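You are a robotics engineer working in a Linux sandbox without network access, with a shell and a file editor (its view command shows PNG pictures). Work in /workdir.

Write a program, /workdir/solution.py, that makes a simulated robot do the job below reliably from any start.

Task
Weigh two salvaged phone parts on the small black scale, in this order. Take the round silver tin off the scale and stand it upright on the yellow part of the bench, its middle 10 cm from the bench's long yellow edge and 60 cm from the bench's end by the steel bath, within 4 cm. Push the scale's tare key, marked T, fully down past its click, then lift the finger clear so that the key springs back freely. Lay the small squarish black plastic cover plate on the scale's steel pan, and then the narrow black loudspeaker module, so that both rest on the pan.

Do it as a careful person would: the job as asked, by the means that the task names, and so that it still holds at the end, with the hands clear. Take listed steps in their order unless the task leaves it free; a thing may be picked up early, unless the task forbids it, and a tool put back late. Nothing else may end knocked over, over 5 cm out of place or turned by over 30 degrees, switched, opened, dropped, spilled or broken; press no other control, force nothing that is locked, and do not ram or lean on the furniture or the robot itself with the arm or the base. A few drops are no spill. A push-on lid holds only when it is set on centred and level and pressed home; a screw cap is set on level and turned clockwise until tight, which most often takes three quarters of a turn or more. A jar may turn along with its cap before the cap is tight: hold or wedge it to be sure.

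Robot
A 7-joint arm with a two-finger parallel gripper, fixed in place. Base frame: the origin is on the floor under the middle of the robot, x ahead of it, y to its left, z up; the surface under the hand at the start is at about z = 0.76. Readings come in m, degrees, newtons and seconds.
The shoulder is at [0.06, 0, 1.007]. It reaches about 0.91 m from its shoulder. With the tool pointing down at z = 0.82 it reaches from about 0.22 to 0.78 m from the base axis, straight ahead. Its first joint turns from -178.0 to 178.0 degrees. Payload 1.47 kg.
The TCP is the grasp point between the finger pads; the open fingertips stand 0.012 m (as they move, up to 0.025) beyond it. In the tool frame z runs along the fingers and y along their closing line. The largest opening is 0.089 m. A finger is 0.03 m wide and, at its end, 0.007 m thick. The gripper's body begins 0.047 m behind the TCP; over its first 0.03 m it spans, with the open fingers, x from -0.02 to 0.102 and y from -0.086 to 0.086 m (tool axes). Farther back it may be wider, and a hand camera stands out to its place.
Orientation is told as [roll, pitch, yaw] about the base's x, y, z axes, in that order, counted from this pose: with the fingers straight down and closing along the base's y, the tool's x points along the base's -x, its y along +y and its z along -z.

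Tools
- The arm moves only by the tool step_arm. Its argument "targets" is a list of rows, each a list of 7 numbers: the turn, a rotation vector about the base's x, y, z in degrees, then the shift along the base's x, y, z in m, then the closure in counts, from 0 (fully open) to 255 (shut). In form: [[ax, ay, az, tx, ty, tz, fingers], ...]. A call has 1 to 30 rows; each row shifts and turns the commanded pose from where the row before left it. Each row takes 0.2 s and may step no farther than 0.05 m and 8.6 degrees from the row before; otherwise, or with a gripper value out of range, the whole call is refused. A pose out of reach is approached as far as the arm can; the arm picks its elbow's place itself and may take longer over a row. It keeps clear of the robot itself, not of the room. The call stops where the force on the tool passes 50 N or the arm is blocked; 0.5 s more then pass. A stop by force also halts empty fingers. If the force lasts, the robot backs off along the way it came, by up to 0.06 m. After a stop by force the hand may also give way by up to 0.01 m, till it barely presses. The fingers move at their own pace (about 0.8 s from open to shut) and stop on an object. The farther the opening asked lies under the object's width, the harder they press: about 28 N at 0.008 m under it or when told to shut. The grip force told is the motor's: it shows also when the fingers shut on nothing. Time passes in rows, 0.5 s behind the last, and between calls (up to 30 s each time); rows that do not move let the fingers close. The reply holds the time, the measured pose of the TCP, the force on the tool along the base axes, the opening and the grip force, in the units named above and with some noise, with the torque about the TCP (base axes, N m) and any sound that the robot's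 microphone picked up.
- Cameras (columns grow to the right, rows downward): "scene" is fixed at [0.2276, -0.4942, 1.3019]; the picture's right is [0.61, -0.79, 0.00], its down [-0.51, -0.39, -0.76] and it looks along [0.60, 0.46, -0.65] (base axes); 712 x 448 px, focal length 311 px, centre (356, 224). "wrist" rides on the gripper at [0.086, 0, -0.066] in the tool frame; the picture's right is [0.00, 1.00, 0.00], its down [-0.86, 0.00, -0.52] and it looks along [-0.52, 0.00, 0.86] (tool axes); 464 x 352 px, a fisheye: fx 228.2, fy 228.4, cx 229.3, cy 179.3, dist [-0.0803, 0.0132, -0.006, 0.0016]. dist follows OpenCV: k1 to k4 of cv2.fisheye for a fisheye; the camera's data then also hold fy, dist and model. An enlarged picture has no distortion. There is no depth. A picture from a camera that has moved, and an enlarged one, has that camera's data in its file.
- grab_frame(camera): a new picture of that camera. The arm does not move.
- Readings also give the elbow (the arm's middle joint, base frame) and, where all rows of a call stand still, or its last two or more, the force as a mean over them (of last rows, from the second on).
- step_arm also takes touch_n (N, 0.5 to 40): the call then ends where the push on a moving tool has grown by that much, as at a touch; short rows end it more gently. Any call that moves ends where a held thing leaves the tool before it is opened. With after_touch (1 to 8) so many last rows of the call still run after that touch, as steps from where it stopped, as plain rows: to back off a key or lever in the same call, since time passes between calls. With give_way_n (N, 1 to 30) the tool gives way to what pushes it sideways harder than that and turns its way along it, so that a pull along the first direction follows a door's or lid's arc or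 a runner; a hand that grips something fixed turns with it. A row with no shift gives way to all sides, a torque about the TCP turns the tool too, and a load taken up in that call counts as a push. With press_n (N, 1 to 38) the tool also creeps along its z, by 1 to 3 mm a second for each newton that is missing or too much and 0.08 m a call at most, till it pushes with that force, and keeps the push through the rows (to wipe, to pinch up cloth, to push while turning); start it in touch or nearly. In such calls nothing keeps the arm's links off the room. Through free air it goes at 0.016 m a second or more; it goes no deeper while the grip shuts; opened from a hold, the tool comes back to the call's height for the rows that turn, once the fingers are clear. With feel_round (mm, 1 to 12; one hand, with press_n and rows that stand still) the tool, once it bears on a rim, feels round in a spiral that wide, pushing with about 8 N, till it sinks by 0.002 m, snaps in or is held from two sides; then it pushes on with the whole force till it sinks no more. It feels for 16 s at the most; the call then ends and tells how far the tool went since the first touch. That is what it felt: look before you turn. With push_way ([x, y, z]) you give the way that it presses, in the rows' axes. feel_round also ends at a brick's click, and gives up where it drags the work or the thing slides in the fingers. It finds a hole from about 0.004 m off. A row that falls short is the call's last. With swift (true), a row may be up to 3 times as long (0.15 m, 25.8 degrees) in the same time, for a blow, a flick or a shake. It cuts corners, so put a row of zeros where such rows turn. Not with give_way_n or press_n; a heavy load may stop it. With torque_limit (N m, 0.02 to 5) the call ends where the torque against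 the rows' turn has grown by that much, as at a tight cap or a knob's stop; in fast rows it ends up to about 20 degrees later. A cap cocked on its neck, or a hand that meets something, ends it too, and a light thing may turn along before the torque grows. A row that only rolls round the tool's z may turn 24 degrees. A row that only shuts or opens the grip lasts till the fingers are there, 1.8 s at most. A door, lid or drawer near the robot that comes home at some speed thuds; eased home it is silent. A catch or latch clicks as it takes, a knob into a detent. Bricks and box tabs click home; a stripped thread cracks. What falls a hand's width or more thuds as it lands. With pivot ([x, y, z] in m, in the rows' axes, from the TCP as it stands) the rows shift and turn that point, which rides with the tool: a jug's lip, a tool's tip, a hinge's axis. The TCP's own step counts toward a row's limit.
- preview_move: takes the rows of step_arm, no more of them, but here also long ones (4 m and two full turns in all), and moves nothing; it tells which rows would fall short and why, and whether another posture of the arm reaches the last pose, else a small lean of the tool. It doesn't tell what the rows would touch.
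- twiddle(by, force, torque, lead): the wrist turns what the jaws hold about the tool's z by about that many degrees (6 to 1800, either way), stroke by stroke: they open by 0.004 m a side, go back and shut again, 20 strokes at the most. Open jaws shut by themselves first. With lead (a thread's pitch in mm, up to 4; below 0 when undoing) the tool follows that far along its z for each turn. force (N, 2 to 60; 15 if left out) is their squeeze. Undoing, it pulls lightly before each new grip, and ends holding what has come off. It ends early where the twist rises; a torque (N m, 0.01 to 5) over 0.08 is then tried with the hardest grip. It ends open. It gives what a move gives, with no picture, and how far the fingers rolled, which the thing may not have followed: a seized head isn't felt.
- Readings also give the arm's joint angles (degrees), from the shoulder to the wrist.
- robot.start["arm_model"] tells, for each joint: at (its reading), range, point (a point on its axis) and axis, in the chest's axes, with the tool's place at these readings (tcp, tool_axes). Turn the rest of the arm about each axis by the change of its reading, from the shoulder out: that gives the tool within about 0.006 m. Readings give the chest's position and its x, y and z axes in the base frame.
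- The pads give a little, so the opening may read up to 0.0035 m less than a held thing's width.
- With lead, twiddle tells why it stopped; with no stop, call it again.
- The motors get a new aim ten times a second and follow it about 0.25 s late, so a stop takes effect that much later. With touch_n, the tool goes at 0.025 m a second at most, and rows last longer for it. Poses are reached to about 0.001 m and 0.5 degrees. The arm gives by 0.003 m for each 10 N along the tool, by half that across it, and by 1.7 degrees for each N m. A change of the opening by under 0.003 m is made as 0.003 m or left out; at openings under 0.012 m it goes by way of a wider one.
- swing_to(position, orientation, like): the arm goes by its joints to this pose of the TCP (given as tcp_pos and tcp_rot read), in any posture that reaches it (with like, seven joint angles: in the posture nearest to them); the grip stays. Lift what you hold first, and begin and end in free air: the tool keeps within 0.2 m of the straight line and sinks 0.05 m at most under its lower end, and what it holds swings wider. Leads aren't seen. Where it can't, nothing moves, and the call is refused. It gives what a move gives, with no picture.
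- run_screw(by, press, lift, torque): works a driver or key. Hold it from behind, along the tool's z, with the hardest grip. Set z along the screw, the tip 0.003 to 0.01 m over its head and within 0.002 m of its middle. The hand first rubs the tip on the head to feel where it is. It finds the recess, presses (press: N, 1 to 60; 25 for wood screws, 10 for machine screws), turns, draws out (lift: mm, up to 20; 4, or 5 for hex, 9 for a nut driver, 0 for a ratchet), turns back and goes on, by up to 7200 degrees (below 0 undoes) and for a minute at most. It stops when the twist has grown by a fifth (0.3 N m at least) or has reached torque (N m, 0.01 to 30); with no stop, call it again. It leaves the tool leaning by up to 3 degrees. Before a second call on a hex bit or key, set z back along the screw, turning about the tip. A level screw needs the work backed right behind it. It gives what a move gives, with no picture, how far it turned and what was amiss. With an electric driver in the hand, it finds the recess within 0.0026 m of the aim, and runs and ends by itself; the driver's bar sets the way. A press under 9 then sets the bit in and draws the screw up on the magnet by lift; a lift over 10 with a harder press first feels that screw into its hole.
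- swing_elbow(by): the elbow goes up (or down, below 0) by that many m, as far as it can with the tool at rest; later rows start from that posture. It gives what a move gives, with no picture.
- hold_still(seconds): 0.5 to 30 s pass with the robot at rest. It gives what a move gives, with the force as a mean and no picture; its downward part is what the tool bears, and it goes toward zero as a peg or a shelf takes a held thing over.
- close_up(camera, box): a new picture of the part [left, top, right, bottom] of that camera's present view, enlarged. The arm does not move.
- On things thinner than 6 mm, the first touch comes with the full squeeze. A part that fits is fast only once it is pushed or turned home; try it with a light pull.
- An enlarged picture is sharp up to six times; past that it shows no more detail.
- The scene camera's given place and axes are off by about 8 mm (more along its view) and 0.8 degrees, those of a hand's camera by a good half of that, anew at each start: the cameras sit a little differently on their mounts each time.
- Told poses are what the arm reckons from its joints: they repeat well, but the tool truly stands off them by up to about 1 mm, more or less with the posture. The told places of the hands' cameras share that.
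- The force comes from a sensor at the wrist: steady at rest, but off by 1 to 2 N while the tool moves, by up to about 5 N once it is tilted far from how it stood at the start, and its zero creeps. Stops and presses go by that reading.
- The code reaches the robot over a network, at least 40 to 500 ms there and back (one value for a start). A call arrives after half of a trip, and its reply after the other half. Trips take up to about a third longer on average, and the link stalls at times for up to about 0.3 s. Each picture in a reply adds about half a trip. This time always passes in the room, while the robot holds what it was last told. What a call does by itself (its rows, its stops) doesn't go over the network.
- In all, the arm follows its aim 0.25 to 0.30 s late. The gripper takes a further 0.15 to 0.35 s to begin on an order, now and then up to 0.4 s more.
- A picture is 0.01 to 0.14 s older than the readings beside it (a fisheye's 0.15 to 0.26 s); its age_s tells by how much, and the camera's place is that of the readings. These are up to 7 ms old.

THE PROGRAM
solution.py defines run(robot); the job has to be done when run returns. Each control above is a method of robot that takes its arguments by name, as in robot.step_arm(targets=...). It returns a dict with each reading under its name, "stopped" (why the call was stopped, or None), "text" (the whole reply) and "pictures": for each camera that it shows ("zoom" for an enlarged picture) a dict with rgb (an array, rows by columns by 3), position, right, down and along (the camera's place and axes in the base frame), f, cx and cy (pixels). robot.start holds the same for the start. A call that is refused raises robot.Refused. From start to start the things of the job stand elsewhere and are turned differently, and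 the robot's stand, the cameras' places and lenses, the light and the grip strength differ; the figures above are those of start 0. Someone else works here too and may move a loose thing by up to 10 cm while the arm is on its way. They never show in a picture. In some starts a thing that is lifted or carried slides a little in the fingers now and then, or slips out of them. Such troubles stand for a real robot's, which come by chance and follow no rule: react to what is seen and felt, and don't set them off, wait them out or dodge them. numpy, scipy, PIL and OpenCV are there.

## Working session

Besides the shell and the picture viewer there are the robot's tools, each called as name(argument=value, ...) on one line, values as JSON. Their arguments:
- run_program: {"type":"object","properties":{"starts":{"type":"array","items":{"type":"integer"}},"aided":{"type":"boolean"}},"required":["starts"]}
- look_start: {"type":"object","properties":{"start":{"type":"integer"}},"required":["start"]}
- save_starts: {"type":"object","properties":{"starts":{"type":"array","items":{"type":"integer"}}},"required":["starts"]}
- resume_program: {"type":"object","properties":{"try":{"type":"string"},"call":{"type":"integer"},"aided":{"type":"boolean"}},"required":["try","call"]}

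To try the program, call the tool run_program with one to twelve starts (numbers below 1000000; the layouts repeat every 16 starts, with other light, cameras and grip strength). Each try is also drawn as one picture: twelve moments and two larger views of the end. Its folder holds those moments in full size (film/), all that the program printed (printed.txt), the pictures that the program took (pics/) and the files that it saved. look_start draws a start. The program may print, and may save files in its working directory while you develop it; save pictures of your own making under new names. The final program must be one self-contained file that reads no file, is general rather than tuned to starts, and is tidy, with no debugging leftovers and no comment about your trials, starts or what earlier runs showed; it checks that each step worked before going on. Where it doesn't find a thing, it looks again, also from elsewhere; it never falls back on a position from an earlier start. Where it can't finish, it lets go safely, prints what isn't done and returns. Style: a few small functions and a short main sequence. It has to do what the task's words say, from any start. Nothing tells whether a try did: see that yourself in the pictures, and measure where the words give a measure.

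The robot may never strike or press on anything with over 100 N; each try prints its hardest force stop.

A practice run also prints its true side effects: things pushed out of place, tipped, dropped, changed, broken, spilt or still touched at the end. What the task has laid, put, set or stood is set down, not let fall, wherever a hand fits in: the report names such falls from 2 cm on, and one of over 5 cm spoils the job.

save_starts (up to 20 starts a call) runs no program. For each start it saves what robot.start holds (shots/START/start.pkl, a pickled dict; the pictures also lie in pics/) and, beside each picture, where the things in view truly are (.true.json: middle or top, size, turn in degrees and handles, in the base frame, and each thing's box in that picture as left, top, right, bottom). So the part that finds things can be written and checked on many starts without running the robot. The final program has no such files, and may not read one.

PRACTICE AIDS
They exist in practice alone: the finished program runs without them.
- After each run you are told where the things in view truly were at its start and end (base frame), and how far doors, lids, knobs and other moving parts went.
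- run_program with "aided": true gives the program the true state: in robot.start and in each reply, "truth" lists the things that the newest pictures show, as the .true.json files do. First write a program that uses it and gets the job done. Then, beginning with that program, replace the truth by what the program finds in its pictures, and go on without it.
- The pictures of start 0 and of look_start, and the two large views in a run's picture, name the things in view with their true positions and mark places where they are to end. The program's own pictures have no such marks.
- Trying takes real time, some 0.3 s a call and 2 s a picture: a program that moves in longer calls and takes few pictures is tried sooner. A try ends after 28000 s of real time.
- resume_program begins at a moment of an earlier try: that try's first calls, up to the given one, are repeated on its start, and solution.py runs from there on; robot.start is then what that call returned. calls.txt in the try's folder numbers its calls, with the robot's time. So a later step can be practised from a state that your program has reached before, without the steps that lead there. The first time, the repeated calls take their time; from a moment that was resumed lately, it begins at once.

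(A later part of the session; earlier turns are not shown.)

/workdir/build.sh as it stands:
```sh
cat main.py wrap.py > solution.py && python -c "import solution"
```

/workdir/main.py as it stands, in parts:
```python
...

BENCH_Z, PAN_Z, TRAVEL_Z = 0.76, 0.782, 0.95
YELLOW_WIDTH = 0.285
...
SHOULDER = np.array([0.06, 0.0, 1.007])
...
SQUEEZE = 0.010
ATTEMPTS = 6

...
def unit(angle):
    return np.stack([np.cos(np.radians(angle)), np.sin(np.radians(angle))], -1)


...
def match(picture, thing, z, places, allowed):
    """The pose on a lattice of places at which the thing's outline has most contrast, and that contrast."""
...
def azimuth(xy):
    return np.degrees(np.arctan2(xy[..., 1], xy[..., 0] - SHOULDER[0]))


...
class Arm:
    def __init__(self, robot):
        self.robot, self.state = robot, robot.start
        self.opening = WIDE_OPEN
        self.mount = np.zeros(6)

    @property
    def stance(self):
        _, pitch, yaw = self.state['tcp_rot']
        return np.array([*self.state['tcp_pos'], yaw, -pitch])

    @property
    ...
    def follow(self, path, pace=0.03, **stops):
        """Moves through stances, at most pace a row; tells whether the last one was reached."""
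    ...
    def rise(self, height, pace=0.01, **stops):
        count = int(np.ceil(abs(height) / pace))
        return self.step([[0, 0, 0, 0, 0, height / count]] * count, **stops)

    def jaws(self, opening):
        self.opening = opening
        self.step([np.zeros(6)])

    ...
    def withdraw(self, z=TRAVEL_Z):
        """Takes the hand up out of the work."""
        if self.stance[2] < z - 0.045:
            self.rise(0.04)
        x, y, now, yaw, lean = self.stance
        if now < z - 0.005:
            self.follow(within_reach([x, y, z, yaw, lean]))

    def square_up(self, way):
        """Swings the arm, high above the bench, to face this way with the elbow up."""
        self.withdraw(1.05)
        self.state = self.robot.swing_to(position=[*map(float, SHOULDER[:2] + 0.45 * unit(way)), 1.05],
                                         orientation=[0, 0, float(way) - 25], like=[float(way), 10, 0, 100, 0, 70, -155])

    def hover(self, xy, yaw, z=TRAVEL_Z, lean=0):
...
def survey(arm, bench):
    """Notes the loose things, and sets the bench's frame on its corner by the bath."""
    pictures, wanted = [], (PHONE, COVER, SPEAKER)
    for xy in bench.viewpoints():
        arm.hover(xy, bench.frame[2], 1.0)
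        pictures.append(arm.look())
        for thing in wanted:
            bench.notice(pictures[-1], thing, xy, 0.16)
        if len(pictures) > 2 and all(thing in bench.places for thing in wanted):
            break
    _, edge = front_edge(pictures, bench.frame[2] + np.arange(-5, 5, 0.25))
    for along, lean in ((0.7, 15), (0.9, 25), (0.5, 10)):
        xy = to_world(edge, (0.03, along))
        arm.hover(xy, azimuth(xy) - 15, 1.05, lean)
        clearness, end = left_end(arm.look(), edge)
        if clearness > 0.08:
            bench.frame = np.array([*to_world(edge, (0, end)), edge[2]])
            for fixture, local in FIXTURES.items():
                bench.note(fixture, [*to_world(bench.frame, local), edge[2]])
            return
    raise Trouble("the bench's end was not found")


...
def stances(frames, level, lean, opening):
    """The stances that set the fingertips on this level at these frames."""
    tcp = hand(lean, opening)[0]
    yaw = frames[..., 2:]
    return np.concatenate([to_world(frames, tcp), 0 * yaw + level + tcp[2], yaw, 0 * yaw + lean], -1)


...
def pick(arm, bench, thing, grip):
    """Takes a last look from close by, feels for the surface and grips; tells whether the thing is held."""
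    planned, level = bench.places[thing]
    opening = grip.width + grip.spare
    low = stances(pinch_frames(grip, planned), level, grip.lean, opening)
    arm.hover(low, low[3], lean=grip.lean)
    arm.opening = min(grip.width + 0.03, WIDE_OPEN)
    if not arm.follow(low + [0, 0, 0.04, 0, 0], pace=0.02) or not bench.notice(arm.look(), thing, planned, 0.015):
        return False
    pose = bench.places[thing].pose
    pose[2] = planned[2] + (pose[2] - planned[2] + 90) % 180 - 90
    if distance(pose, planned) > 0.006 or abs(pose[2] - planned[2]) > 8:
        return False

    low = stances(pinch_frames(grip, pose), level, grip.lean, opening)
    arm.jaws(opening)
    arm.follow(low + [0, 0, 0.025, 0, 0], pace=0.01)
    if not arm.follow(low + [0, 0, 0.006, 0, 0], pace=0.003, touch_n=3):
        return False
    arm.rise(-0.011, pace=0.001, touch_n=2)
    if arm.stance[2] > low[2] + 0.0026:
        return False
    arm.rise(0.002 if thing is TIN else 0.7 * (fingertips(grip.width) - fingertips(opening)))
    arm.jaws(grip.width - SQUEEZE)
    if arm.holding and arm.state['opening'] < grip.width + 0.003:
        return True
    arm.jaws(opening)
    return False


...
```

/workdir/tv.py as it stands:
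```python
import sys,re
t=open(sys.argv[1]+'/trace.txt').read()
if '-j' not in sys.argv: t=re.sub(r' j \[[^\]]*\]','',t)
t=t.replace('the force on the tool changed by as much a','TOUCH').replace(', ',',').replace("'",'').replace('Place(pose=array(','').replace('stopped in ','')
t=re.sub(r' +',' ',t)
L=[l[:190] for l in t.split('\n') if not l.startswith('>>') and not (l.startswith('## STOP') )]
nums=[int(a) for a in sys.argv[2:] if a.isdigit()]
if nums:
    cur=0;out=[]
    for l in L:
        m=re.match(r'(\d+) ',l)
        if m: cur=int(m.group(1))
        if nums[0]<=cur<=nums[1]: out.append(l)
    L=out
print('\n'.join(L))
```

```bash
cd /workdir && cat > touch.py <<'E'
import re,glob,sys,numpy as np,main as M
for d in sorted(sum([glob.glob(p) for p in sys.argv[1:]],[])):
    L=open(d+'/trace.txt').read().split('\n'); out=[]
    for i,l in enumerate(L):
        m=re.match(r"(\d+) step_ 11 \{'touch_n': 2\} \S+ (\[.*?\]) (\[.*?\]) F (\[.*?\]) o (\S+)",l)
        if m:
            p=eval(m.group(2)); r=eval(m.group(3)); o=float(m.group(5))
            lev=0.782 if p[2]>0.797 else 0.76
            z=M.stances(np.zeros(3),lev,round(-r[1]/3)*3,o)[2]
            nxt=[x for x in L[i:i+6] if x.startswith('## pick')][0].split()
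            F=re.search(r"F (\[.*?\])",L[i+2]); 
            out.append(f"{nxt[2][0]}{nxt[3]} {1000*(p[2]-z):.1f}"+('' if 'TOUCH' in l else '!')+(f" F{eval(F.group(1))[2]}" if nxt[3]=='1' else '')+f" r{np.hypot(p[0],p[1]):.2f}")
    print(d[5:],' | '.join(out))
E
python touch.py 'runs/01[012]*'; python tv.py runs/012_start38 70 108 | grep -v "^is_home\|see\|LOOK" | cut -c1-150
```

```text
010_start18 t1 0.1 F-0.1 r0.69 | c1 0.5 F1.8 r0.68 | c1 0.2 F2.5 r0.65 | l1 0.5 F1.2 r0.50
010_start19 t1 0.6 F0.2 r0.69 | c1 0.7 F2.1 r0.62 | l1 0.6 F0.5 r0.66
010_start22 t1 0.2 F-0.3 r0.68 | c1 0.6 F2.2 r0.63 | c1 0.1 F2.2 r0.48 | l1 0.1 F0.9 r0.74
010_start23 t1 0.0 F0.5 r0.68 | c1 -0.2 F3.3 r0.71 | l1 0.1 F1.3 r0.62
010_start24 t1 -0.4 F0.2 r0.72 | c1 -0.4 F2.4 r0.60 | c1 -0.2 F2.4 r0.57 | l1 -0.2 F1.1 r0.65
010_start25 t1 0.2 F0.3 r0.68 | c1 0.4 F2.4 r0.58 | l1 -0.1 F1.2 r0.79
010_start26 t1 -0.0 F-0.1 r0.73 | c1 -0.1 F3.1 r0.61 | l1 0.4 F2.0 r0.52
010_start30 t1 1.4 F0.2 r0.72 | c1 1.1 F1.7 r0.58 | c0 0.9 r0.57 | c1 1.0 F2.2 r0.51 | l1 1.0 F1.7 r0.54
011_start27 t1 0.2 F0.2 r0.68 | c1 0.4 F2.8 r0.64 | l1 0.3 F1.1 r0.63
011_start28 t1 -0.0 F-0.3 r0.72 | c1 0.2 F1.6 r0.52 | l1 -0.0 F0.5 r0.61
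011_start29 t1 -0.3 F0.3 r0.68 | c1 -0.3 F2.3 r0.44 | c1 -0.2 F1.9 r0.69 | l1 -0.2 F1.3 r0.50
011_start31 t1 -1.0 F0.0 r0.68 | c1 -0.5 F2.5 r0.55 | l1 -0.5 F1.4 r0.57
011_start43 t1 0.7 F0.2 r0.68 | c1 0.8 F2.5 r0.64 | l1 0.6 F2.1 r0.63
011_start44 t1 0.7 F0.2 r0.72 | c1 0.7 F3.3 r0.52 | l1 0.8 F1.7 r0.61
011_start45 t1 -0.1 F0.4 r0.68 | c1 0.4 F2.7 r0.52 | l1 0.1 F1.5 r0.50
011_start47 t1 0.6 F0.2 r0.68 | c1 0.3 F2.2 r0.55 | l1 0.5 F1.4 r0.57
012_start32 t1 0.5 F0.1 r0.68 | c1 0.6 F1.9 r0.50 | l1 0.6 F1.5 r0.58
012_start33 t1 1.1 F-0.5 r0.69 | c1 1.1 F2.1 r0.58 | l1 1.1 F0.6 r0.64
012_start34 t1 0.3 F0.0 r0.69 | c1 0.1 F2.2 r0.60 | l1 0.4 F1.2 r0.50
012_start35 
012_start36 t1 0.2 F0.4 r0.71 | c1 0.4 F2.3 r0.42 | l1 0.1 F1.3 r0.55
012_start37 t1 0.2 F-0.2 r0.73 | c1 0.0 F2.5 r0.54 | l1 0.3 F1.1 r0.65
012_start38 t1 2.1 F0.1 r0.65 | c1 1.8 F1.7 r0.63 | c1 2.0 F2.4 r0.58 | c1 2.1 F1.9 r0.57 | l0 2.9 r0.74 | l0 3.0 r0.74 | l0 3.1 r0.73 | l0 2.9 r0.75 | l1 2.5 F2.1 r0.74
012_start39 t1 0.2 F0.0 r0.69 | c1 0.2 F2.5 r0.65 | l1 0.3 F1.0 r0.62
012_start40 t1 -0.0 F0.2 r0.72 | c1 0.1 F2.1 r0.61 | l1 -0.2 F0.8 r0.65
012_start41 t1 0.3 F0.1 r0.68 | c0 0.4 r0.58 | c1 0.3 F1.8 r0.61 | l1 0.3 F0.7 r0.79
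012_start42 t1 0.6 F0.3 r0.73 | c1 0.5 F2.9 r0.55 | l1 0.5 F1.3 r0.52
012_start46 t1 0.9 F-0.1 r0.72 | c1 0.4 F2.0 r0.58 | l1 0.6 F1.3 r0.54
71 step_ 1 131.3 [0.6275,0.0512,0.8218] [0.1,0.0,-174.1] F [-0.3,-0.1,-0.1] o 0.0548 0.1 
72 step_ 3 132.8 [0.627,0.0513,0.8069] [-0.3,-0.2,-172.9] F [-0.2,0.0,0.0] o 0.0548 0.0 
73 step_ 8 {touch_n: 3} 135.3 [0.6281,0.0512,0.7881] [0.1,0.0,-172.9] F [-0.3,-0.1,0.0] o 0.0548 0.1 
74 step_ 11 {touch_n: 2} 137.5 [0.6281,0.0511,0.7836] [0.1,0.0,-172.9] F [-0.4,-0.1,0.0] o 0.0548 0.2 row 6: TOUCH 
75 step_ 1 138.6 [0.6281,0.0514,0.7851] [0.2,0.1,-172.9] F [-0.3,0.0,-0.3] o 0.0548 0.2 
76 step_ 1 140.3 [0.6284,0.0514,0.7857] [0.1,0.1,-172.9] F [0.1,0.6,1.7] o 0.0425 21.2 
## pick cov 1 w43 l0 s0 
route 
[[ 257. 229. 200. 171. 142. 114. 94. 87. 80. 72. 65. 58. 55. 52. 50. 47. 45. 45. 55. 65. 74. 84. 94.]
 [-806. -794. -781. -769. -757. -744. -729. -709. -689. -668. -648. -628. -607. -585. -563. -542. -520. -497. -471. -445. -419. -393. -367.]
 [ 795. 795. 795. 795. 795. 795. 795. 795. 795. 795. 803. 803. 803. 803. 803. 795. 795. 795. 810. 812. 812. 812. 810.]] cpu0.2
77 step_ 1 141.6 [0.628,0.0511,0.7897] [0.2,0.0,-172.9] F [-0.3,-0.1,-0.1] o 0.0425 20.6 
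78 step_ 30 144.1 [0.5553,0.0829,0.7951] [0.2,0.4,-168.6] F [-0.1,0.3,0.1] o 0.0328 0.1 row 9: the held thing left the tool 
set_down cpu0.2
79 step_ 4 145.8 [0.5548,0.083,0.8352] [0.2,0.3,-168.5] F [-0.1,0.1,-0.1] o 0.0328 0.1 
80 step_ 5 147.7 [0.5553,0.0828,0.9497] [0.2,0.3,-168.5] F [-0.1,-0.1,-0.4] o 0.0328 0.2 
81 step_ 25 153.6 [0.5551,0.0829,0.9497] [-0.2,0.1,-2.3] F [0.0,-0.2,0.3] o 0.0887 0.0 
plan cover plate Grip(turn=180,slide=0.0,lean=0,width=0.043,spare=0.012) spot [-0.014 0.02 ] 180 cpu0.2
83 step_ 26 160.5 [0.5704,0.0702,0.9504] [-0.1,0.2,-173.1] F [-0.3,-0.3,0.2] o 0.0887 0.1 
84 step_ 8 163.2 [0.5701,0.0705,0.8212] [0.0,-0.3,-173.0] F [0.2,0.1,-0.2] o 0.0727 0.1 
86 step_ 1 165.5 [0.5704,0.0704,0.8215] [0.0,-0.3,-173.0] F [-0.1,0.0,-0.1] o 0.0548 0.0 
87 step_ 3 167.0 [0.5723,0.0702,0.8066] [-0.2,0.3,-172.5] F [-0.2,-0.2,-0.1] o 0.0548 0.1 
88 step_ 8 {touch_n: 3} 169.5 [0.5716,0.0703,0.7874] [0.5,-0.1,-172.0] F [0.0,-0.2,0.2] o 0.0548 0.0 
89 step_ 11 {touch_n: 2} 171.7 [0.571,0.0698,0.7838] [0.5,-0.1,-172.0] F [-0.4,-0.4,0.6] o 0.0548 0.1 row 6: TOUCH 
90 step_ 1 172.8 [0.571,0.07,0.785] [0.5,0.0,-172.0] F [0.0,-0.1,0.0] o 0.0548 0.2 
91 step_ 1 174.5 [0.571,0.07,0.7859] [0.6,0.0,-172.0] F [0.2,0.4,2.4] o 0.0425 21.0 
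## pick cov 1 w43 l0 s0 
route 
[[ 202. 173. 144. 116. 87. 58. 51. 51. 52. 52. 52. 52. 51. 50. 49. 49. 50. 60. 69. 78. 88. 97.]
 [-787. -773. -758. -743. -729. -714. -694. -672. -651. -629. -607. -586. -564. -543. -521. -500. -478. -454. -430. -406. -382. -358.]
 [ 795. 795. 795. 795. 795. 795. 795. 795. 803. 803. 803. 803. 803. 795. 795. 795. 800. 812. 812. 812. 812. 810.]] cpu0.2
92 step_ 1 176.0 [0.571,0.07,0.7899] [0.5,0.0,-172.0] F [-0.3,0.0,-0.3] o 0.0328 0.1 row 1: the held thing left the tool 
set_down cpu0.2
93 step_ 4 177.7 [0.5705,0.0699,0.8297] [0.5,0.0,-172.0] F [-0.2,0.0,-0.1] o 0.0328 0.1 
94 step_ 6 179.8 [0.5705,0.07,0.9506] [0.1,0.0,-172.0] F [-0.1,-0.1,-0.3] o 0.0328 0.0 
95 step_ 25 185.8 [0.571,0.0699,0.9506] [0.1,0.1,-4.2] F [-0.3,-0.4,0.0] o 0.0887 0.1 
plan cover plate Grip(turn=0,slide=0.0,lean=0,width=0.043,spare=0.012) spot [-0.014 0.02 ] -0 cpu0.2
97 step_ 2 187.9 [0.5702,0.0651,0.9502] [-0.3,-0.2,-4.8] F [-0.3,-0.2,0.0] o 0.0887 0.0 
98 step_ 8 190.4 [0.5714,0.0654,0.8215] [0.3,-0.1,4.4] F [-0.3,0.0,0.0] o 0.0727 0.0 
100 step_ 1 192.4 [0.5713,0.0657,0.8216] [0.3,-0.1,4.4] F [-0.1,-0.3,0.1] o 0.0548 0.1 
101 step_ 3 193.9 [0.5705,0.0653,0.8068] [-0.3,0.2,4.9] F [-0.2,-0.5,0.0] o 0.0548 0.1 
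102 step_ 8 {touch_n: 3} 196.4 [0.5712,0.0647,0.7879] [0.3,0.0,4.9] F [0.0,0.1,0.1] o 0.0548 0.1 
103 step_ 11 {touch_n: 2} 198.5 [0.5707,0.065,0.7839] [0.3,0.0,4.9] F [-0.7,-0.2,0.5] o 0.0548 0.1 row 6: TOUCH 
104 step_ 1 199.6 [0.5708,0.0651,0.7849] [0.3,0.0,4.9] F [-0.4,-0.3,0.2] o 0.0548 0.1 
105 step_ 1 201.3 [0.5712,0.065,0.7858] [0.2,-0.1,5.0] F [0.4,-0.7,1.9] o 0.0425 20.7 
## pick cov 1 w43 l0 s0 
route 
[[ 200. 172. 143. 115. 86. 57. 50. 51. 51. 51. 51. 51. 50. 50. 49. 48. 50. 59. 69. 78. 88. 97.]
 [-792. -777. -762. -747. -732. -717. -697. -675. -653. -631. -609. -587. -566. -544. -522. -501. -478. -454. -430. -406. -382. -358.]
 [ 795. 795. 795. 795. 795. 795. 795. 795. 795. 803. 803. 803. 803. 795. 795. 795. 795. 812. 812. 812. 812. 810.]] cpu0.2
106 step_ 1 202.6 [0.5709,0.0651,0.7895] [0.3,0.0,4.9] F [-0.1,0.0,-0.2] o 0.0425 20.7 
107 step_ 30 209.5 [0.4228,0.2656,0.8032] [-0.3,0.1,9.0] F [-0.2,-0.1,0.0] o 0.0425 20.7 
108 step_ 27 215.8 [0.4691,0.5005,0.8103] [-0.2,0.0,-0.2] F [-0.4,-0.1,0.2] o 0.0415 23.4 
```

```bash
cd /workdir && n=$(grep -B1 "## pick cov 0" runs/012_start41/trace.txt | head -1 | cut -d' ' -f1); python tv.py runs/012_start41 $((n-9)) $((n+8)) | grep -v "^is_home" | cut -c1-150; echo; n=$(grep -B1 "## pick cov 0" runs/010_start30/trace.txt | head -1 | cut -d' ' -f1); python tv.py runs/010_start30 $((n-9)) $((n+8)) | grep -v "^is_home" | cut -c1-150
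```

```text
62 step_ 8 103.2 [0.5828,0.0558,0.9501] [-0.1,-0.2,-53.5] F [0.0,0.0,-0.3] o 0.0887 0.2 
63 step_ 8 105.4 [0.5817,0.0549,0.8218] [-0.1,-0.2,-53.4] F [0.5,-0.1,0.1] o 0.0728 0.0 
64 LOOK
 see cover plate 0.015 True [0.94,b0.97] [ 0.5819, 0.0558,126.7743]),level=0.76) err [ 0.9 -1.2] 0.3 z [0.76,0.763] tilt 0
65 step_ 1 106.8 [0.5816,0.0552,0.8221] [-0.1,0.0,-53.4] F [-0.1,-0.1,-0.2] o 0.0547 0.1 
66 step_ 3 108.0 [0.5817,0.0555,0.8063] [-0.1,0.0,-53.4] F [0.1,0.1,-0.2] o 0.0547 0.0 
67 step_ 8 {touch_n: 3} 110.3 [0.5817,0.0555,0.7877] [0.3,0.0,-52.9] F [-0.2,0.3,0.3] o 0.0547 0.0 
68 step_ 11 {touch_n: 2} 112.8 [0.582,0.0554,0.7822] [0.3,0.0,-52.9] F [-0.6,0.1,0.6] o 0.0551 0.5 row 9: TOUCH 
69 step_ 1 113.7 [0.582,0.0555,0.7832] [0.4,0.0,-52.9] F [-0.3,-0.1,-0.2] o 0.0547 0.1 
70 step_ 1 115.0 [0.5821,0.0549,0.7847] [0.2,-0.1,-53.0] F [-1.1,-0.9,3.0] o 0.0333 1.1 
71 step_ 1 116.4 [0.5816,0.0558,0.7838] [0.2,-0.1,-53.0] F [0.1,0.3,0.0] o 0.0551 0.1 
## pick cov 0 w43 l0 s0 
72 step_ 4 117.8 [0.5815,0.0559,0.8237] [0.3,-0.1,-53.0] F [-0.1,0.0,0.1] o 0.0551 0.1 
73 step_ 6 119.7 [0.582,0.0557,0.9498] [0.1,0.0,-53.0] F [0.0,-0.3,-0.3] o 0.0551 0.0 
74 step_ 8 122.0 [0.5817,0.056,0.9495] [-0.3,0.1,-5.8] F [-0.2,-0.4,0.1] o 0.0887 0.1 
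75 LOOK
 see cover plate 0.15 True [0.93,b1.00] [ 0.6132, 0.0148,130.6657]),level=0.76) err [ 0.2 -1.2] -0.8 z [0.76,0.763] tilt 0
76 step_ 3 123.5 [0.613,0.0144,0.95] [0.1,-0.1,-10.5] F [0.0,-0.3,-0.3] o 0.0887 0.2 
77 LOOK
 see cover plate 0.15 True [0.9,b1.00] [ 0.6143, 0.0151,131.287 ]),level=0.76) err [ 1.3 -0.9] -0.2 z [0.76,0.763] tilt 0
plan cover plate Grip(turn=180,slide=0.0,lean=0,width=0.043,spare=0.012) spot [-0.014 0.02 ] 180 cpu0.2
78 step_ 7 125.9 [0.6142,0.0153,0.9501] [0.1,-0.1,-48.9] F [-0.1,0.1,-0.4] o 0.0887 0.0 
79 step_ 8 128.2 [0.6147,0.0155,0.8224] [-0.2,0.1,-48.4] F [0.2,0.2,-0.1] o 0.0728 0.0 

96 step_ 7 148.5 [0.3108,0.4729,0.9509] [0.2,-9.3,8.2] F [-0.1,-0.1,0.2] o 0.0888 0.2 
97 step_ 8 150.8 [0.3108,0.4737,0.8233] [-0.2,-8.9,8.3] F [0.6,-0.2,0.1] o 0.0729 0.0 
98 LOOK
 see cover plate 0.015 True [0.94,b0.97] [0.3085,0.4722,8.5939]),level=0.76) err [1.5 0.2] 0.1 z [0.76,0.763] tilt 0
99 step_ 1 152.4 [0.3108,0.4736,0.8235] [-0.2,-8.9,8.3] F [0.4,0.0,0.0] o 0.0547 0.0 
100 step_ 3 153.8 [0.3098,0.4726,0.8092] [-0.2,-8.9,8.8] F [0.1,-0.2,0.3] o 0.0547 0.1 
101 step_ 8 {touch_n: 3} 156.1 [0.3108,0.4729,0.7894] [0.0,-9.3,8.3] F [0.0,0.1,0.1] o 0.0547 0.1 
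102 step_ 11 {touch_n: 2} 158.1 [0.3105,0.4728,0.7848] [0.1,-9.3,8.3] F [0.1,0.1,0.7] o 0.0547 0.3 row 7: TOUCH 
103 step_ 1 159.0 [0.3103,0.4727,0.7859] [0.0,-9.3,8.3] F [0.2,-0.2,0.3] o 0.0547 0.2 
104 step_ 1 160.5 [0.3113,0.4737,0.7876] [0.1,-9.3,8.3] F [0.4,-0.3,3.3] o 0.0331 0.3 
105 step_ 1 162.1 [0.3105,0.4731,0.7859] [0.1,-9.3,8.3] F [0.3,-0.2,0.5] o 0.0552 0.0 
## pick cov 0 w43 l9 s0 
106 step_ 4 163.6 [0.3107,0.473,0.8263] [0.1,-9.4,8.2] F [0.2,-0.1,0.1] o 0.0552 0.1 
107 step_ 6 165.5 [0.3103,0.4729,0.9495] [0.0,-9.0,8.3] F [0.0,0.2,-0.1] o 0.0552 0.0 
108 step_ 7 167.6 [0.3092,0.4724,0.9506] [0.0,-0.2,45.3] F [0.3,-0.1,0.0] o 0.0888 0.0 
109 LOOK
 see scale 0.02 False [0.03] 
 see cover plate 0.15 True [0.82,b1.00] [0.3443,0.3814,6.6183]),level=0.76) err [2.3 1.4] -0.9 z [0.76,0.763] tilt 0
110 step_ 5 169.7 [0.3443,0.3812,0.9499] [0.1,0.0,41.7] F [0.2,-0.1,0.0] o 0.0888 0.0 
111 LOOK
 see scale 0.02 False [0.0] 
 see cover plate 0.15 True [0.9,b0.97] [0.3444,0.3809,6.8229]),level=0.76) err [2.4 0.9] -0.7 z [0.76,0.763] tilt 0
plan cover plate Grip(turn=0,slide=0.0,lean=9,width=0.043,spare=0.012) spot [-0.014 0.02 ] 45 cpu0.2
112 step_ 7 172.4 [0.3469,0.3817,0.9492] [0.1,-9.0,6.8] F [0.4,-0.3,0.2] o 0.0888 0.0 
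113 step_ 8 174.7 [0.3457,0.381,0.8243] [0.1,-8.9,6.3] F [-0.1,0.2,0.4] o 0.0729 0.0 
```

```bash
cd /workdir && python - <<'E'
s=open('main.py').read()
def rep(a,b):
    global s
    assert s.count(a)==1,(s.count(a),a)
    s=s.replace(a,b)
rep("ATTEMPTS = 6","ATTEMPTS = 8")
rep("""        self.mount = np.zeros(6)

""","""        self.mount = np.zeros(6)
        self.height_error = 0.0

""")
rep("""        _, pitch, yaw = self.state['tcp_rot']
        return np.array([*self.state['tcp_pos'], yaw, -pitch])
""","""        (x, y, z), (_, pitch, yaw) = self.state['tcp_pos'], self.state['tcp_rot']
        return np.array([x, y, z - self.height_error, yaw, -pitch])
""")
rep("""        self.withdraw(1.05)
        self.state = self.robot.swing_to(position=[*map(float, SHOULDER[:2] + 0.45 * unit(way)), 1.05],
                                         orientation=[0, 0, float(way) - 25], like=[float(way), 10, 0, 100, 0, 70, -155])
""","""        self.withdraw(HIGH_Z)
        x, y, way = map(float, [*SHOULDER[:2] + 0.45 * unit(way), way])
        try:
            self.state = self.robot.swing_to(position=[x, y, HIGH_Z], orientation=[0, 0, way - 25],
                                             like=[way, 10, 0, 100, 0, 70, -155])
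        except self.robot.Refused:
            self.follow([x, y, HIGH_Z, way - 25, 0])
""")
rep("BENCH_Z, PAN_Z, TRAVEL_Z = 0.76, 0.782, 0.95","BENCH_Z, PAN_Z, TRAVEL_Z, HIGH_Z = 0.76, 0.782, 0.95, 1.05")
rep("azimuth(xy) - 15, 1.05, lean)","azimuth(xy) - 15, HIGH_Z, lean)")
rep("""    arm.rise(-0.011, pace=0.001, touch_n=2)
    if arm.stance[2] > low[2] + 0.0026:
        return False
""","""    if arm.feel_for(low[2]) > 0.0026:
        return False
""")
rep("""    def jaws(self, opening):""","""    def feel_for(self, z):
        \"\"\"Lowers the fingertips onto a surface expected with the TCP at z; learns and tells how much higher it was.\"\"\"
        touched = not self.rise(-0.011, pace=0.001, touch_n=2)
        excess = self.stance[2] - z if touched else 0.0
        self.height_error += excess
        return excess

    def jaws(self, opening):""")
open('main.py','w').write(s)
E
sh build.sh
```

```text
(no output)
```

run_program(starts=[35,38,48,49,50,51,52,53,54,55], aided=true)

```text
start 35: the program ran to its end; ended at 233 s after 136 calls; force stops 0; side effects: none; picture: runs/013_start35/film.png
truly, at the start (base frame, m): solder paste tin middle [0.074, 0.682, 0.789], turned 135.0 degrees; yellow bench top top [0.643, 0.148, 0.76], turned 135.0 degrees; tare key middle [0.052, 0.614, 0.781], slid to -0.0 (shut 0.0, open 0.002); main board cover middle [0.379, 0.492, 0.761], turned -19.0 degrees; scale pan top [0.074, 0.682, 0.782], turned 135.0 degrees; loudspeaker module middle [0.371, 0.633, 0.762], turned 26.0 degrees; parts scale middle [0.064, 0.672, 0.771], turned -45.0 degrees
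truly, at the end (base frame, m): solder paste tin middle [0.22, 0.513, 0.767], turned 135.0 degrees; yellow bench top top [0.643, 0.148, 0.76], turned 135.0 degrees; tare key middle [0.052, 0.615, 0.781], slid to -0.0 (shut 0.0, open 0.002); main board cover middle [0.049, 0.685, 0.783], turned 33.0 degrees; scale pan top [0.074, 0.682, 0.782], turned 135.0 degrees; loudspeaker module middle [0.091, 0.714, 0.784], turned 49.0 degrees; red phone middle [0.24, 0.636, 0.764], turned 139.0 degrees; parts scale middle [0.064, 0.672, 0.771], turned -45.0 degrees; bath start key middle [-0.097, 0.763, 0.792], slid to -0.0 (shut 0.0, open 0.002)
truly, parts that move: tare key slides from 0 (shut) to 2 (open) mm: -0 at the start, -0 to 1.5 on the way, -0 at the end; bath start key slides from 0 (shut) to 2 (open) mm: -0 at the start, -0 to -0 on the way, -0 at the end
Done.
survey scale at [  96. -381.] 0.2   | pick tin 1 w34 l0 s0  | pick cov 0 w43 l0 s0  | pick cov 1 w43 l0 s0  | pick lou 1 w61 l18 s-6  | STOP 106 stopped in row 7: the held thing left the tool | pick lou 1 w61 l18 s-3  t 233.1

start 38: the program ran to its end; ended at 277 s after 145 calls; force stops 0; side effects: none; picture: runs/013_start38/film.png
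truly, at the start (base frame, m): solder paste tin middle [0.484, 0.48, 0.789], turned 90.0 degrees; yellow bench top top [0.51, -0.3, 0.76], turned 90.0 degrees; tare key middle [0.421, 0.448, 0.781], slid to -0.0 (shut 0.0, open 0.002); main board cover middle [0.629, 0.051, 0.761], turned 175.0 degrees; scale pan top [0.484, 0.48, 0.782], turned 90.0 degrees; loudspeaker module middle [0.609, 0.42, 0.762], turned 97.0 degrees
truly, at the end (base frame, m): solder paste tin middle [0.47, 0.258, 0.767], turned 90.0 degrees; yellow bench top top [0.51, -0.3, 0.76], turned 90.0 degrees; tare key middle [0.421, 0.448, 0.781], slid to -0.0 (shut 0.0, open 0.002); main board cover middle [0.464, 0.495, 0.783], turned -102.0 degrees; scale pan top [0.484, 0.48, 0.782], turned 90.0 degrees; loudspeaker module middle [0.514, 0.469, 0.784], turned 4.0 degrees; red phone middle [0.57, 0.33, 0.764], turned 94.0 degrees; parts scale middle [0.47, 0.48, 0.771], turned -90.0 degrees; heat pad cord middle [0.852, 0.353, 0.771]; bath start key middle [0.421, 0.658, 0.792], slid to -0.0 (shut 0.0, open 0.002)
truly, parts that move: tare key slides from 0 (shut) to 2 (open) mm: -0 at the start, -0 to 1.5 on the way, -0 at the end; bath start key slides from 0 (shut) to 2 (open) mm: -0 at the start, -0 to -0 on the way, -0 at the end; tweezer leaf turns from 0 (shut) to 4 (open) degrees: -0 at the start, -0 to -0 on the way, -0 at the end
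Done.
survey scale at [  94. -384.] -0.5   | pick tin 1 w34 l0 s0  | pick cov 1 w43 l0 s0  | STOP 73 stopped in row 29: the held thing left the tool | pick cov 0 w43 l0 s0  | pick cov 1 w43 l0 s0  | STOP 97 stopped in row 18: the held thing left the tool | pick cov 1 w57 l0 s0  | pick lou 1 w22 l0 s0  t 276.2

start 48: the program ran to its end; ended at 205 s after 132 calls; force stops 0; side effects: none; picture: runs/013_start48/film.png
truly, at the start (base frame, m): solder paste tin middle [0.484, 0.48, 0.789], turned 90.0 degrees; yellow bench top top [0.51, -0.3, 0.76], turned 90.0 degrees; tare key middle [0.421, 0.448, 0.781], slid to -0.0 (shut 0.0, open 0.002); main board cover middle [0.485, 0.111, 0.761], turned -134.0 degrees; scale pan top [0.484, 0.48, 0.782], turned 90.0 degrees; loudspeaker module middle [0.437, 0.383, 0.762], turned 89.0 degrees; parts scale middle [0.47, 0.48, 0.771], turned -90.0 degrees; red phone middle [0.57, 0.33, 0.764], turned 94.0 degrees; bath start key middle [0.421, 0.658, 0.792], slid to -0.0 (shut 0.0, open 0.002)
truly, at the end (base frame, m): solder paste tin middle [0.471, 0.256, 0.767], turned 90.0 degrees; yellow bench top top [0.51, -0.3, 0.76], turned 90.0 degrees; tare key middle [0.421, 0.448, 0.781], slid to -0.0 (shut 0.0, open 0.002); main board cover middle [0.464, 0.504, 0.783], turned -13.0 degrees; scale pan top [0.484, 0.48, 0.782], turned 90.0 degrees; loudspeaker module middle [0.477, 0.455, 0.784], turned 95.0 degrees; red phone middle [0.57, 0.33, 0.764], turned 94.0 degrees; parts scale middle [0.47, 0.48, 0.771], turned -90.0 degrees; heat pad cord middle [0.852, 0.353, 0.771]; bath start key middle [0.421, 0.658, 0.792], slid to -0.0 (shut 0.0, open 0.002)
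truly, parts that move: tare key slides from 0 (shut) to 2 (open) mm: -0 at the start, -0 to 1.5 on the way, -0 at the end; bath start key slides from 0 (shut) to 2 (open) mm: -0 at the start, -0 to -0 on the way, -0 at the end; clamp jaw turns from -17 (shut) to 30 (open) degrees: -0.4 at the start, -0.4 to -0.4 on the way, -0.4 at the end; clamp jaw turns from -17 (shut) to 30 (open) degrees: -0.4 at the start, -0.4 to -0.4 on the way, -0.4 at the end; clamp jaw turns from -17 (shut) to 30 (open) degrees: -0.4 at the start, -0.4 to -0.4 on the way, -0.4 at the end; clamp jaw turns from -17 (shut) to 30 (open) degrees: -0.4 at the start, -0.4 to -0.4 on the way, -0.4 at the end
Done.
survey scale at [ 100. -370.] -0.3   | pick tin 1 w34 l0 s0  | pick cov 1 w43 l0 s0  | pick lou 1 w22 l0 s0  t 204.6

start 49: the program ran to its end; ended at 273 s after 135 calls; force stops 0; side effects: none; picture: runs/013_start49/film.png
truly, at the start (base frame, m): solder paste tin middle [0.074, 0.682, 0.789], turned 135.0 degrees; yellow bench top top [0.643, 0.148, 0.76], turned 135.0 degrees; tare key middle [0.052, 0.614, 0.781], slid to -0.0 (shut 0.0, open 0.002); main board cover middle [0.481, 0.323, 0.761], turned -81.0 degrees; scale pan top [0.074, 0.682, 0.782], turned 135.0 degrees; loudspeaker module middle [0.346, 0.534, 0.762], turned -81.0 degrees; bath start key middle [-0.097, 0.763, 0.792], slid to -0.0 (shut 0.0, open 0.002); parts scale middle [0.064, 0.672, 0.771], turned -45.0 degrees; ultrasonic bath middle [-0.092, 0.841, 0.818], turned -45.0 degrees
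truly, at the end (base frame, m): solder paste tin middle [0.222, 0.511, 0.767], turned 138.0 degrees; yellow bench top top [0.643, 0.148, 0.76], turned 135.0 degrees; tare key middle [0.052, 0.615, 0.781], slid to -0.0 (shut 0.0, open 0.002); main board cover middle [0.047, 0.678, 0.783], turned -57.0 degrees; scale pan top [0.074, 0.682, 0.782], turned 135.0 degrees; loudspeaker module middle [0.097, 0.697, 0.784], turned -130.0 degrees; red phone middle [0.24, 0.636, 0.764], turned 139.0 degrees; parts scale middle [0.064, 0.672, 0.771], turned -45.0 degrees; heat pad cord middle [0.424, 0.852, 0.771]; bath start key middle [-0.097, 0.763, 0.792], slid to -0.0 (shut 0.0, open 0.002)
truly, parts that move: tare key slides from 0 (shut) to 2 (open) mm: -0 at the start, -0 to 1.5 on the way, -0 at the end; bath start key slides from 0 (shut) to 2 (open) mm: -0 at the start, -0 to -0 on the way, -0 at the end; pull ring turns from -18 (shut) to 194 (open) degrees: -0.3 at the start, -0.3 to -0.3 on the way, -0.3 at the end
Done.
survey scale at [ 100. -372.] -0.2   | pick tin 0 w34 l0 s0  | pick tin 1 w34 l0 s0  | pick cov 1 w43 l0 s0  | STOP 84 stopped in row 1: the held thing left the tool | pick cov 1 w57 l0 s0  | pick lou 1 w22 l0 s0  t 271.7

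start 50: the program ran to its end; ended at 229 s after 122 calls; force stops 0; side effects: none; picture: runs/013_start50/film.png
truly, at the start (base frame, m): solder paste tin middle [0.074, 0.682, 0.789], turned 135.0 degrees; yellow bench top top [0.643, 0.148, 0.76], turned 135.0 degrees; tare key middle [0.052, 0.614, 0.781], slid to -0.0 (shut 0.0, open 0.002); main board cover middle [0.413, 0.438, 0.761], turned 144.0 degrees; scale pan top [0.074, 0.682, 0.782], turned 135.0 degrees; loudspeaker module middle [0.243, 0.439, 0.762], turned -146.0 degrees; parts scale middle [0.064, 0.672, 0.771], turned -45.0 degrees; bath start key middle [-0.097, 0.763, 0.792], slid to -0.0 (shut 0.0, open 0.002); ultrasonic bath middle [-0.092, 0.841, 0.818], turned -45.0 degrees; red phone middle [0.24, 0.636, 0.764], turned 139.0 degrees
truly, at the end (base frame, m): solder paste tin middle [0.224, 0.513, 0.767], turned 135.0 degrees; yellow bench top top [0.643, 0.148, 0.76], turned 135.0 degrees; tare key middle [0.052, 0.615, 0.781], slid to -0.0 (shut 0.0, open 0.002); main board cover middle [0.051, 0.687, 0.783], turned -147.0 degrees; scale pan top [0.074, 0.682, 0.782], turned 135.0 degrees; loudspeaker module middle [0.088, 0.653, 0.784], turned -41.0 degrees; red phone middle [0.24, 0.636, 0.764], turned 139.0 degrees; parts scale middle [0.064, 0.672, 0.771], turned -45.0 degrees; heat pad plug middle [0.362, 0.8, 0.845], turned 135.0 degrees; heat pad cord middle [0.424, 0.852, 0.771]; bath start key middle [-0.097, 0.763, 0.792], slid to -0.0 (shut 0.0, open 0.002)
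truly, parts that move: tare key slides from 0 (shut) to 2 (open) mm: -0 at the start, -0 to 1.5 on the way, -0 at the end; bath start key slides from 0 (shut) to 2 (open) mm: -0 at the start, -0 to -0 on the way, -0 at the end; clamp jaw turns from -17 (shut) to 30 (open) degrees: -0.4 at the start, -0.4 to -0.4 on the way, -0.4 at the end; clamp jaw turns from -17 (shut) to 30 (open) degrees: -0.4 at the start, -0.4 to -0.4 on the way, -0.4 at the end; clamp jaw turns from -17 (shut) to 30 (open) degrees: -0.4 at the start, -0.4 to -0.4 on the way, -0.4 at the end; clamp jaw turns from -17 (shut) to 30 (open) degrees: -0.4 at the start, -0.4 to -0.4 on the way, -0.4 at the end; pull ring turns from -18 (shut) to 194 (open) degrees: -0.3 at the start, -0.3 to -0.3 on the way, -0.3 at the end
Done.
survey scale at [  97. -372.] -0.0   | pick tin 1 w34 l0 s0  | pick cov 1 w43 l0 s0  | pick lou 1 w22 l0 s0  t 228.3

start 51: the program ran to its end; ended at 92 s after 61 calls; force stops 0; side effects: none; picture: runs/013_start51/film.png
truly, at the start (base frame, m): solder paste tin middle [0.074, 0.682, 0.789], turned 135.0 degrees; yellow bench top top [0.643, 0.148, 0.76], turned 135.0 degrees; main board cover middle [0.379, 0.492, 0.761], turned -19.0 degrees; scale pan top [0.074, 0.682, 0.782], turned 135.0 degrees; loudspeaker module middle [0.371, 0.633, 0.762], turned 26.0 degrees; display panel middle [0.691, 0.435, 0.761], turned 136.0 degrees; red phone middle [0.24, 0.636, 0.764], turned 139.0 degrees
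truly, at the end (base frame, m): solder paste tin middle [0.074, 0.682, 0.789], turned 135.0 degrees; yellow bench top top [0.643, 0.148, 0.76], turned 135.0 degrees; tare key middle [0.052, 0.614, 0.781], slid to -0.0 (shut 0.0, open 0.002); main board cover middle [0.379, 0.492, 0.761], turned -19.0 degrees; scale pan top [0.074, 0.682, 0.782], turned 135.0 degrees; loudspeaker module middle [0.371, 0.633, 0.762], turned 26.0 degrees; parts scale middle [0.064, 0.672, 0.771], turned -45.0 degrees; bath start key middle [-0.097, 0.763, 0.792], slid to -0.0 (shut 0.0, open 0.002); ultrasonic bath middle [-0.092, 0.841, 0.818], turned -45.0 degrees; red phone middle [0.24, 0.636, 0.764], turned 139.0 degrees; ultrasonic bath cord middle [0.0, 0.947, 0.772]; ultrasonic bath plug middle [0.048, 0.996, 0.845], turned -45.0 degrees
truly, parts that move: tare key slides from 0 (shut) to 2 (open) mm: -0 at the start, -0 to -0 on the way, -0 at the end; bath start key slides from 0 (shut) to 2 (open) mm: -0 at the start, -0 to -0 on the way, -0 at the end; clamp jaw turns from -17 (shut) to 30 (open) degrees: -0.4 at the start, -0.4 to -0.4 on the way, -0.4 at the end; clamp jaw turns from -17 (shut) to 30 (open) degrees: -0.4 at the start, -0.4 to -0.4 on the way, -0.4 at the end; clamp jaw turns from -17 (shut) to 30 (open) degrees: -0.4 at the start, -0.4 to -0.4 on the way, -0.4 at the end; clamp jaw turns from -17 (shut) to 30 (open) degrees: -0.4 at the start, -0.4 to -0.4 on the way, -0.4 at the end; pull ring turns from -18 (shut) to 194 (open) degrees: -0.3 at the start, -0.3 to -0.3 on the way, -0.3 at the end
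Stopped: the views of the scale do not agree. Not done: stand the tin on the bench; tare the scale; lay the cover plate on the pan; lay the loudspeaker on the pan; confirm that all is still in place.
 t 92.2

start 52: the program ran to its end; ended at 194 s after 118 calls; force stops 0; side effects: none; picture: runs/013_start52/film.png
truly, at the start (base frame, m): solder paste tin middle [0.484, 0.48, 0.789], turned 90.0 degrees; yellow bench top top [0.51, -0.3, 0.76], turned 90.0 degrees; tare key middle [0.421, 0.448, 0.781], slid to -0.0 (shut 0.0, open 0.002); main board cover middle [0.41, 0.094, 0.761], turned -54.0 degrees; scale pan top [0.484, 0.48, 0.782], turned 90.0 degrees; loudspeaker module middle [0.515, 0.19, 0.762], turned 137.0 degrees; parts scale middle [0.47, 0.48, 0.771], turned -90.0 degrees; red phone middle [0.57, 0.33, 0.764], turned 94.0 degrees; bath start key middle [0.421, 0.658, 0.792], slid to -0.0 (shut 0.0, open 0.002); ultrasonic bath middle [0.48, 0.71, 0.818], turned -90.0 degrees
truly, at the end (base frame, m): solder paste tin middle [0.471, 0.258, 0.767], turned 90.0 degrees; yellow bench top top [0.51, -0.3, 0.76], turned 90.0 degrees; tare key middle [0.421, 0.448, 0.781], slid to -0.0 (shut 0.0, open 0.002); main board cover middle [0.47, 0.499, 0.783], turned -12.0 degrees; scale pan top [0.484, 0.48, 0.782], turned 90.0 degrees; loudspeaker module middle [0.474, 0.45, 0.784], turned -85.0 degrees; red phone middle [0.57, 0.33, 0.764], turned 94.0 degrees; parts scale middle [0.47, 0.48, 0.771], turned -90.0 degrees; heat pad cord middle [0.852, 0.353, 0.771]; bath start key middle [0.421, 0.658, 0.792], slid to -0.0 (shut 0.0, open 0.002)
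truly, parts that move: tare key slides from 0 (shut) to 2 (open) mm: -0 at the start, -0 to 1.5 on the way, -0 at the end; bath start key slides from 0 (shut) to 2 (open) mm: -0 at the start, -0 to -0 on the way, -0 at the end
Done.
survey scale at [ 100. -377.] 0.4   | pick tin 1 w34 l0 s0  | pick cov 0 w43 l0 s0  | pick cov 1 w43 l0 s0  | pick lou 1 w22 l0 s0  t 193.5

start 53: the program ran to its end; ended at 179 s after 109 calls; force stops 0; side effects: none; picture: runs/013_start53/film.png
truly, at the start (base frame, m): solder paste tin middle [0.109, 0.717, 0.789], turned 135.0 degrees; yellow bench top top [0.679, 0.184, 0.76], turned 135.0 degrees; tare key middle [0.087, 0.65, 0.781], slid to -0.0 (shut 0.0, open 0.002); main board cover middle [0.395, 0.374, 0.761], turned 162.0 degrees; scale pan top [0.109, 0.717, 0.782], turned 135.0 degrees; loudspeaker module middle [0.292, 0.583, 0.762], turned 26.0 degrees
truly, at the end (base frame, m): solder paste tin middle [0.251, 0.549, 0.767], turned 135.0 degrees; yellow bench top top [0.679, 0.184, 0.76], turned 135.0 degrees; tare key middle [0.087, 0.65, 0.781], slid to -0.0 (shut 0.0, open 0.002); main board cover middle [0.085, 0.724, 0.783], turned -146.0 degrees; scale pan top [0.109, 0.717, 0.782], turned 135.0 degrees; loudspeaker module middle [0.125, 0.695, 0.784], turned 140.0 degrees; red phone middle [0.276, 0.672, 0.764], turned 139.0 degrees; parts scale middle [0.099, 0.707, 0.771], turned -45.0 degrees; bath start key middle [-0.061, 0.798, 0.792], slid to -0.0 (shut 0.0, open 0.002); heat pad cord middle [0.459, 0.887, 0.771]
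truly, parts that move: tare key slides from 0 (shut) to 2 (open) mm: -0 at the start, -0 to 1.5 on the way, -0 at the end; bath start key slides from 0 (shut) to 2 (open) mm: -0 at the start, -0 to -0 on the way, -0 at the end
Done.
survey scale at [  98. -375.] -0.4   | pick tin 1 w34 l6 s0  | pick cov 1 w43 l6 s0  | pick lou 1 w22 l0 s0  t 178.3

start 54: the program ran to its end; ended at 167 s after 110 calls; force stops 0; side effects: none; picture: runs/013_start54/film.png
truly, at the start (base frame, m): solder paste tin middle [0.484, 0.48, 0.789], turned 90.0 degrees; yellow bench top top [0.51, -0.3, 0.76], turned 90.0 degrees; tare key middle [0.421, 0.448, 0.781], slid to -0.0 (shut 0.0, open 0.002); main board cover middle [0.629, 0.052, 0.761], turned 175.0 degrees; scale pan top [0.484, 0.48, 0.782], turned 90.0 degrees; loudspeaker module middle [0.608, 0.42, 0.762], turned 97.0 degrees; parts scale middle [0.47, 0.48, 0.771], turned -90.0 degrees; bath start key middle [0.421, 0.658, 0.792], slid to -0.0 (shut 0.0, open 0.002); red phone middle [0.57, 0.33, 0.764], turned 94.0 degrees; ultrasonic bath middle [0.48, 0.71, 0.818], turned -90.0 degrees
truly, at the end (base frame, m): solder paste tin middle [0.47, 0.258, 0.767], turned 90.0 degrees; yellow bench top top [0.51, -0.3, 0.76], turned 90.0 degrees; tare key middle [0.421, 0.448, 0.781], slid to -0.0 (shut 0.0, open 0.002); main board cover middle [0.465, 0.502, 0.783], turned -12.0 degrees; scale pan top [0.484, 0.48, 0.782], turned 90.0 degrees; loudspeaker module middle [0.484, 0.452, 0.784], turned 95.0 degrees; red phone middle [0.57, 0.33, 0.764], turned 94.0 degrees; parts scale middle [0.47, 0.48, 0.771], turned -90.0 degrees; heat pad plug middle [0.772, 0.36, 0.845], turned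 90.0 degrees; battery charger plug middle [0.772, 0.5, 0.845], turned 90.0 degrees; heat pad cord middle [0.852, 0.353, 0.771]; bath start key middle [0.421, 0.658, 0.792], slid to -0.0 (shut 0.0, open 0.002)
truly, parts that move: tare key slides from 0 (shut) to 2 (open) mm: -0 at the start, -0 to 1.5 on the way, -0 at the end; bath start key slides from 0 (shut) to 2 (open) mm: -0 at the start, -0 to -0 on the way, -0 at the end; tweezer leaf turns from 0 (shut) to 4 (open) degrees: -0 at the start, -0 to -0 on the way, -0 at the end
Done.
survey scale at [  96. -381.] 1.5   | pick tin 1 w34 l0 s0  | pick cov 1 w43 l0 s0  | pick lou 1 w22 l0 s0  t 166.7

start 55: the program ran to its end; ended at 220 s after 136 calls; force stops 0; side effects: none; picture: runs/013_start55/film.png
truly, at the start (base frame, m): solder paste tin middle [0.074, 0.682, 0.789], turned 135.0 degrees; yellow bench top top [0.643, 0.148, 0.76], turned 135.0 degrees; tare key middle [0.052, 0.614, 0.781], slid to -0.0 (shut 0.0, open 0.002); main board cover middle [0.475, 0.44, 0.761], turned 93.0 degrees; scale pan top [0.074, 0.682, 0.782], turned 135.0 degrees; loudspeaker module middle [0.324, 0.527, 0.762], turned 38.0 degrees; parts scale middle [0.064, 0.672, 0.771], turned -45.0 degrees; red phone middle [0.24, 0.636, 0.764], turned 139.0 degrees
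truly, at the end (base frame, m): solder paste tin middle [0.222, 0.514, 0.767], turned 131.0 degrees; yellow bench top top [0.643, 0.148, 0.76], turned 135.0 degrees; tare key middle [0.052, 0.615, 0.781], slid to -0.0 (shut 0.0, open 0.002); main board cover middle [0.05, 0.69, 0.783], turned -147.0 degrees; scale pan top [0.074, 0.682, 0.782], turned 135.0 degrees; loudspeaker module middle [0.09, 0.661, 0.784], turned 139.0 degrees; red phone middle [0.24, 0.636, 0.764], turned 139.0 degrees; parts scale middle [0.064, 0.672, 0.771], turned -45.0 degrees; heat pad cord middle [0.424, 0.852, 0.771]; bath start key middle [-0.097, 0.763, 0.792], slid to -0.0 (shut 0.0, open 0.002)
truly, parts that move: tare key slides from 0 (shut) to 2 (open) mm: -0 at the start, -0 to 1.5 on the way, -0 at the end; bath start key slides from 0 (shut) to 2 (open) mm: -0 at the start, -0 to -0 on the way, -0 at the end; clamp jaw turns from -17 (shut) to 30 (open) degrees: -0.4 at the start, -0.4 to -0.4 on the way, -0.4 at the end; clamp jaw turns from -17 (shut) to 30 (open) degrees: -0.4 at the start, -0.4 to -0.4 on the way, -0.4 at the end; clamp jaw turns from -17 (shut) to 30 (open) degrees: -0.4 at the start, -0.4 to -0.4 on the way, -0.4 at the end; clamp jaw turns from -17 (shut) to 30 (open) degrees: -0.4 at the start, -0.4 to -0.4 on the way, -0.4 at the end; pull ring turns from -18 (shut) to 194 (open) degrees: -0.3 at the start, -0.3 to -0.3 on the way, -0.3 at the end
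Done.
survey scale at [  99. -373.] -0.1   | pick tin 0 w34 l0 s0  | pick tin 1 w34 l0 s0  | pick cov 1 w43 l0 s0  | pick lou 1 w22 l0 s0  t 219.5
```

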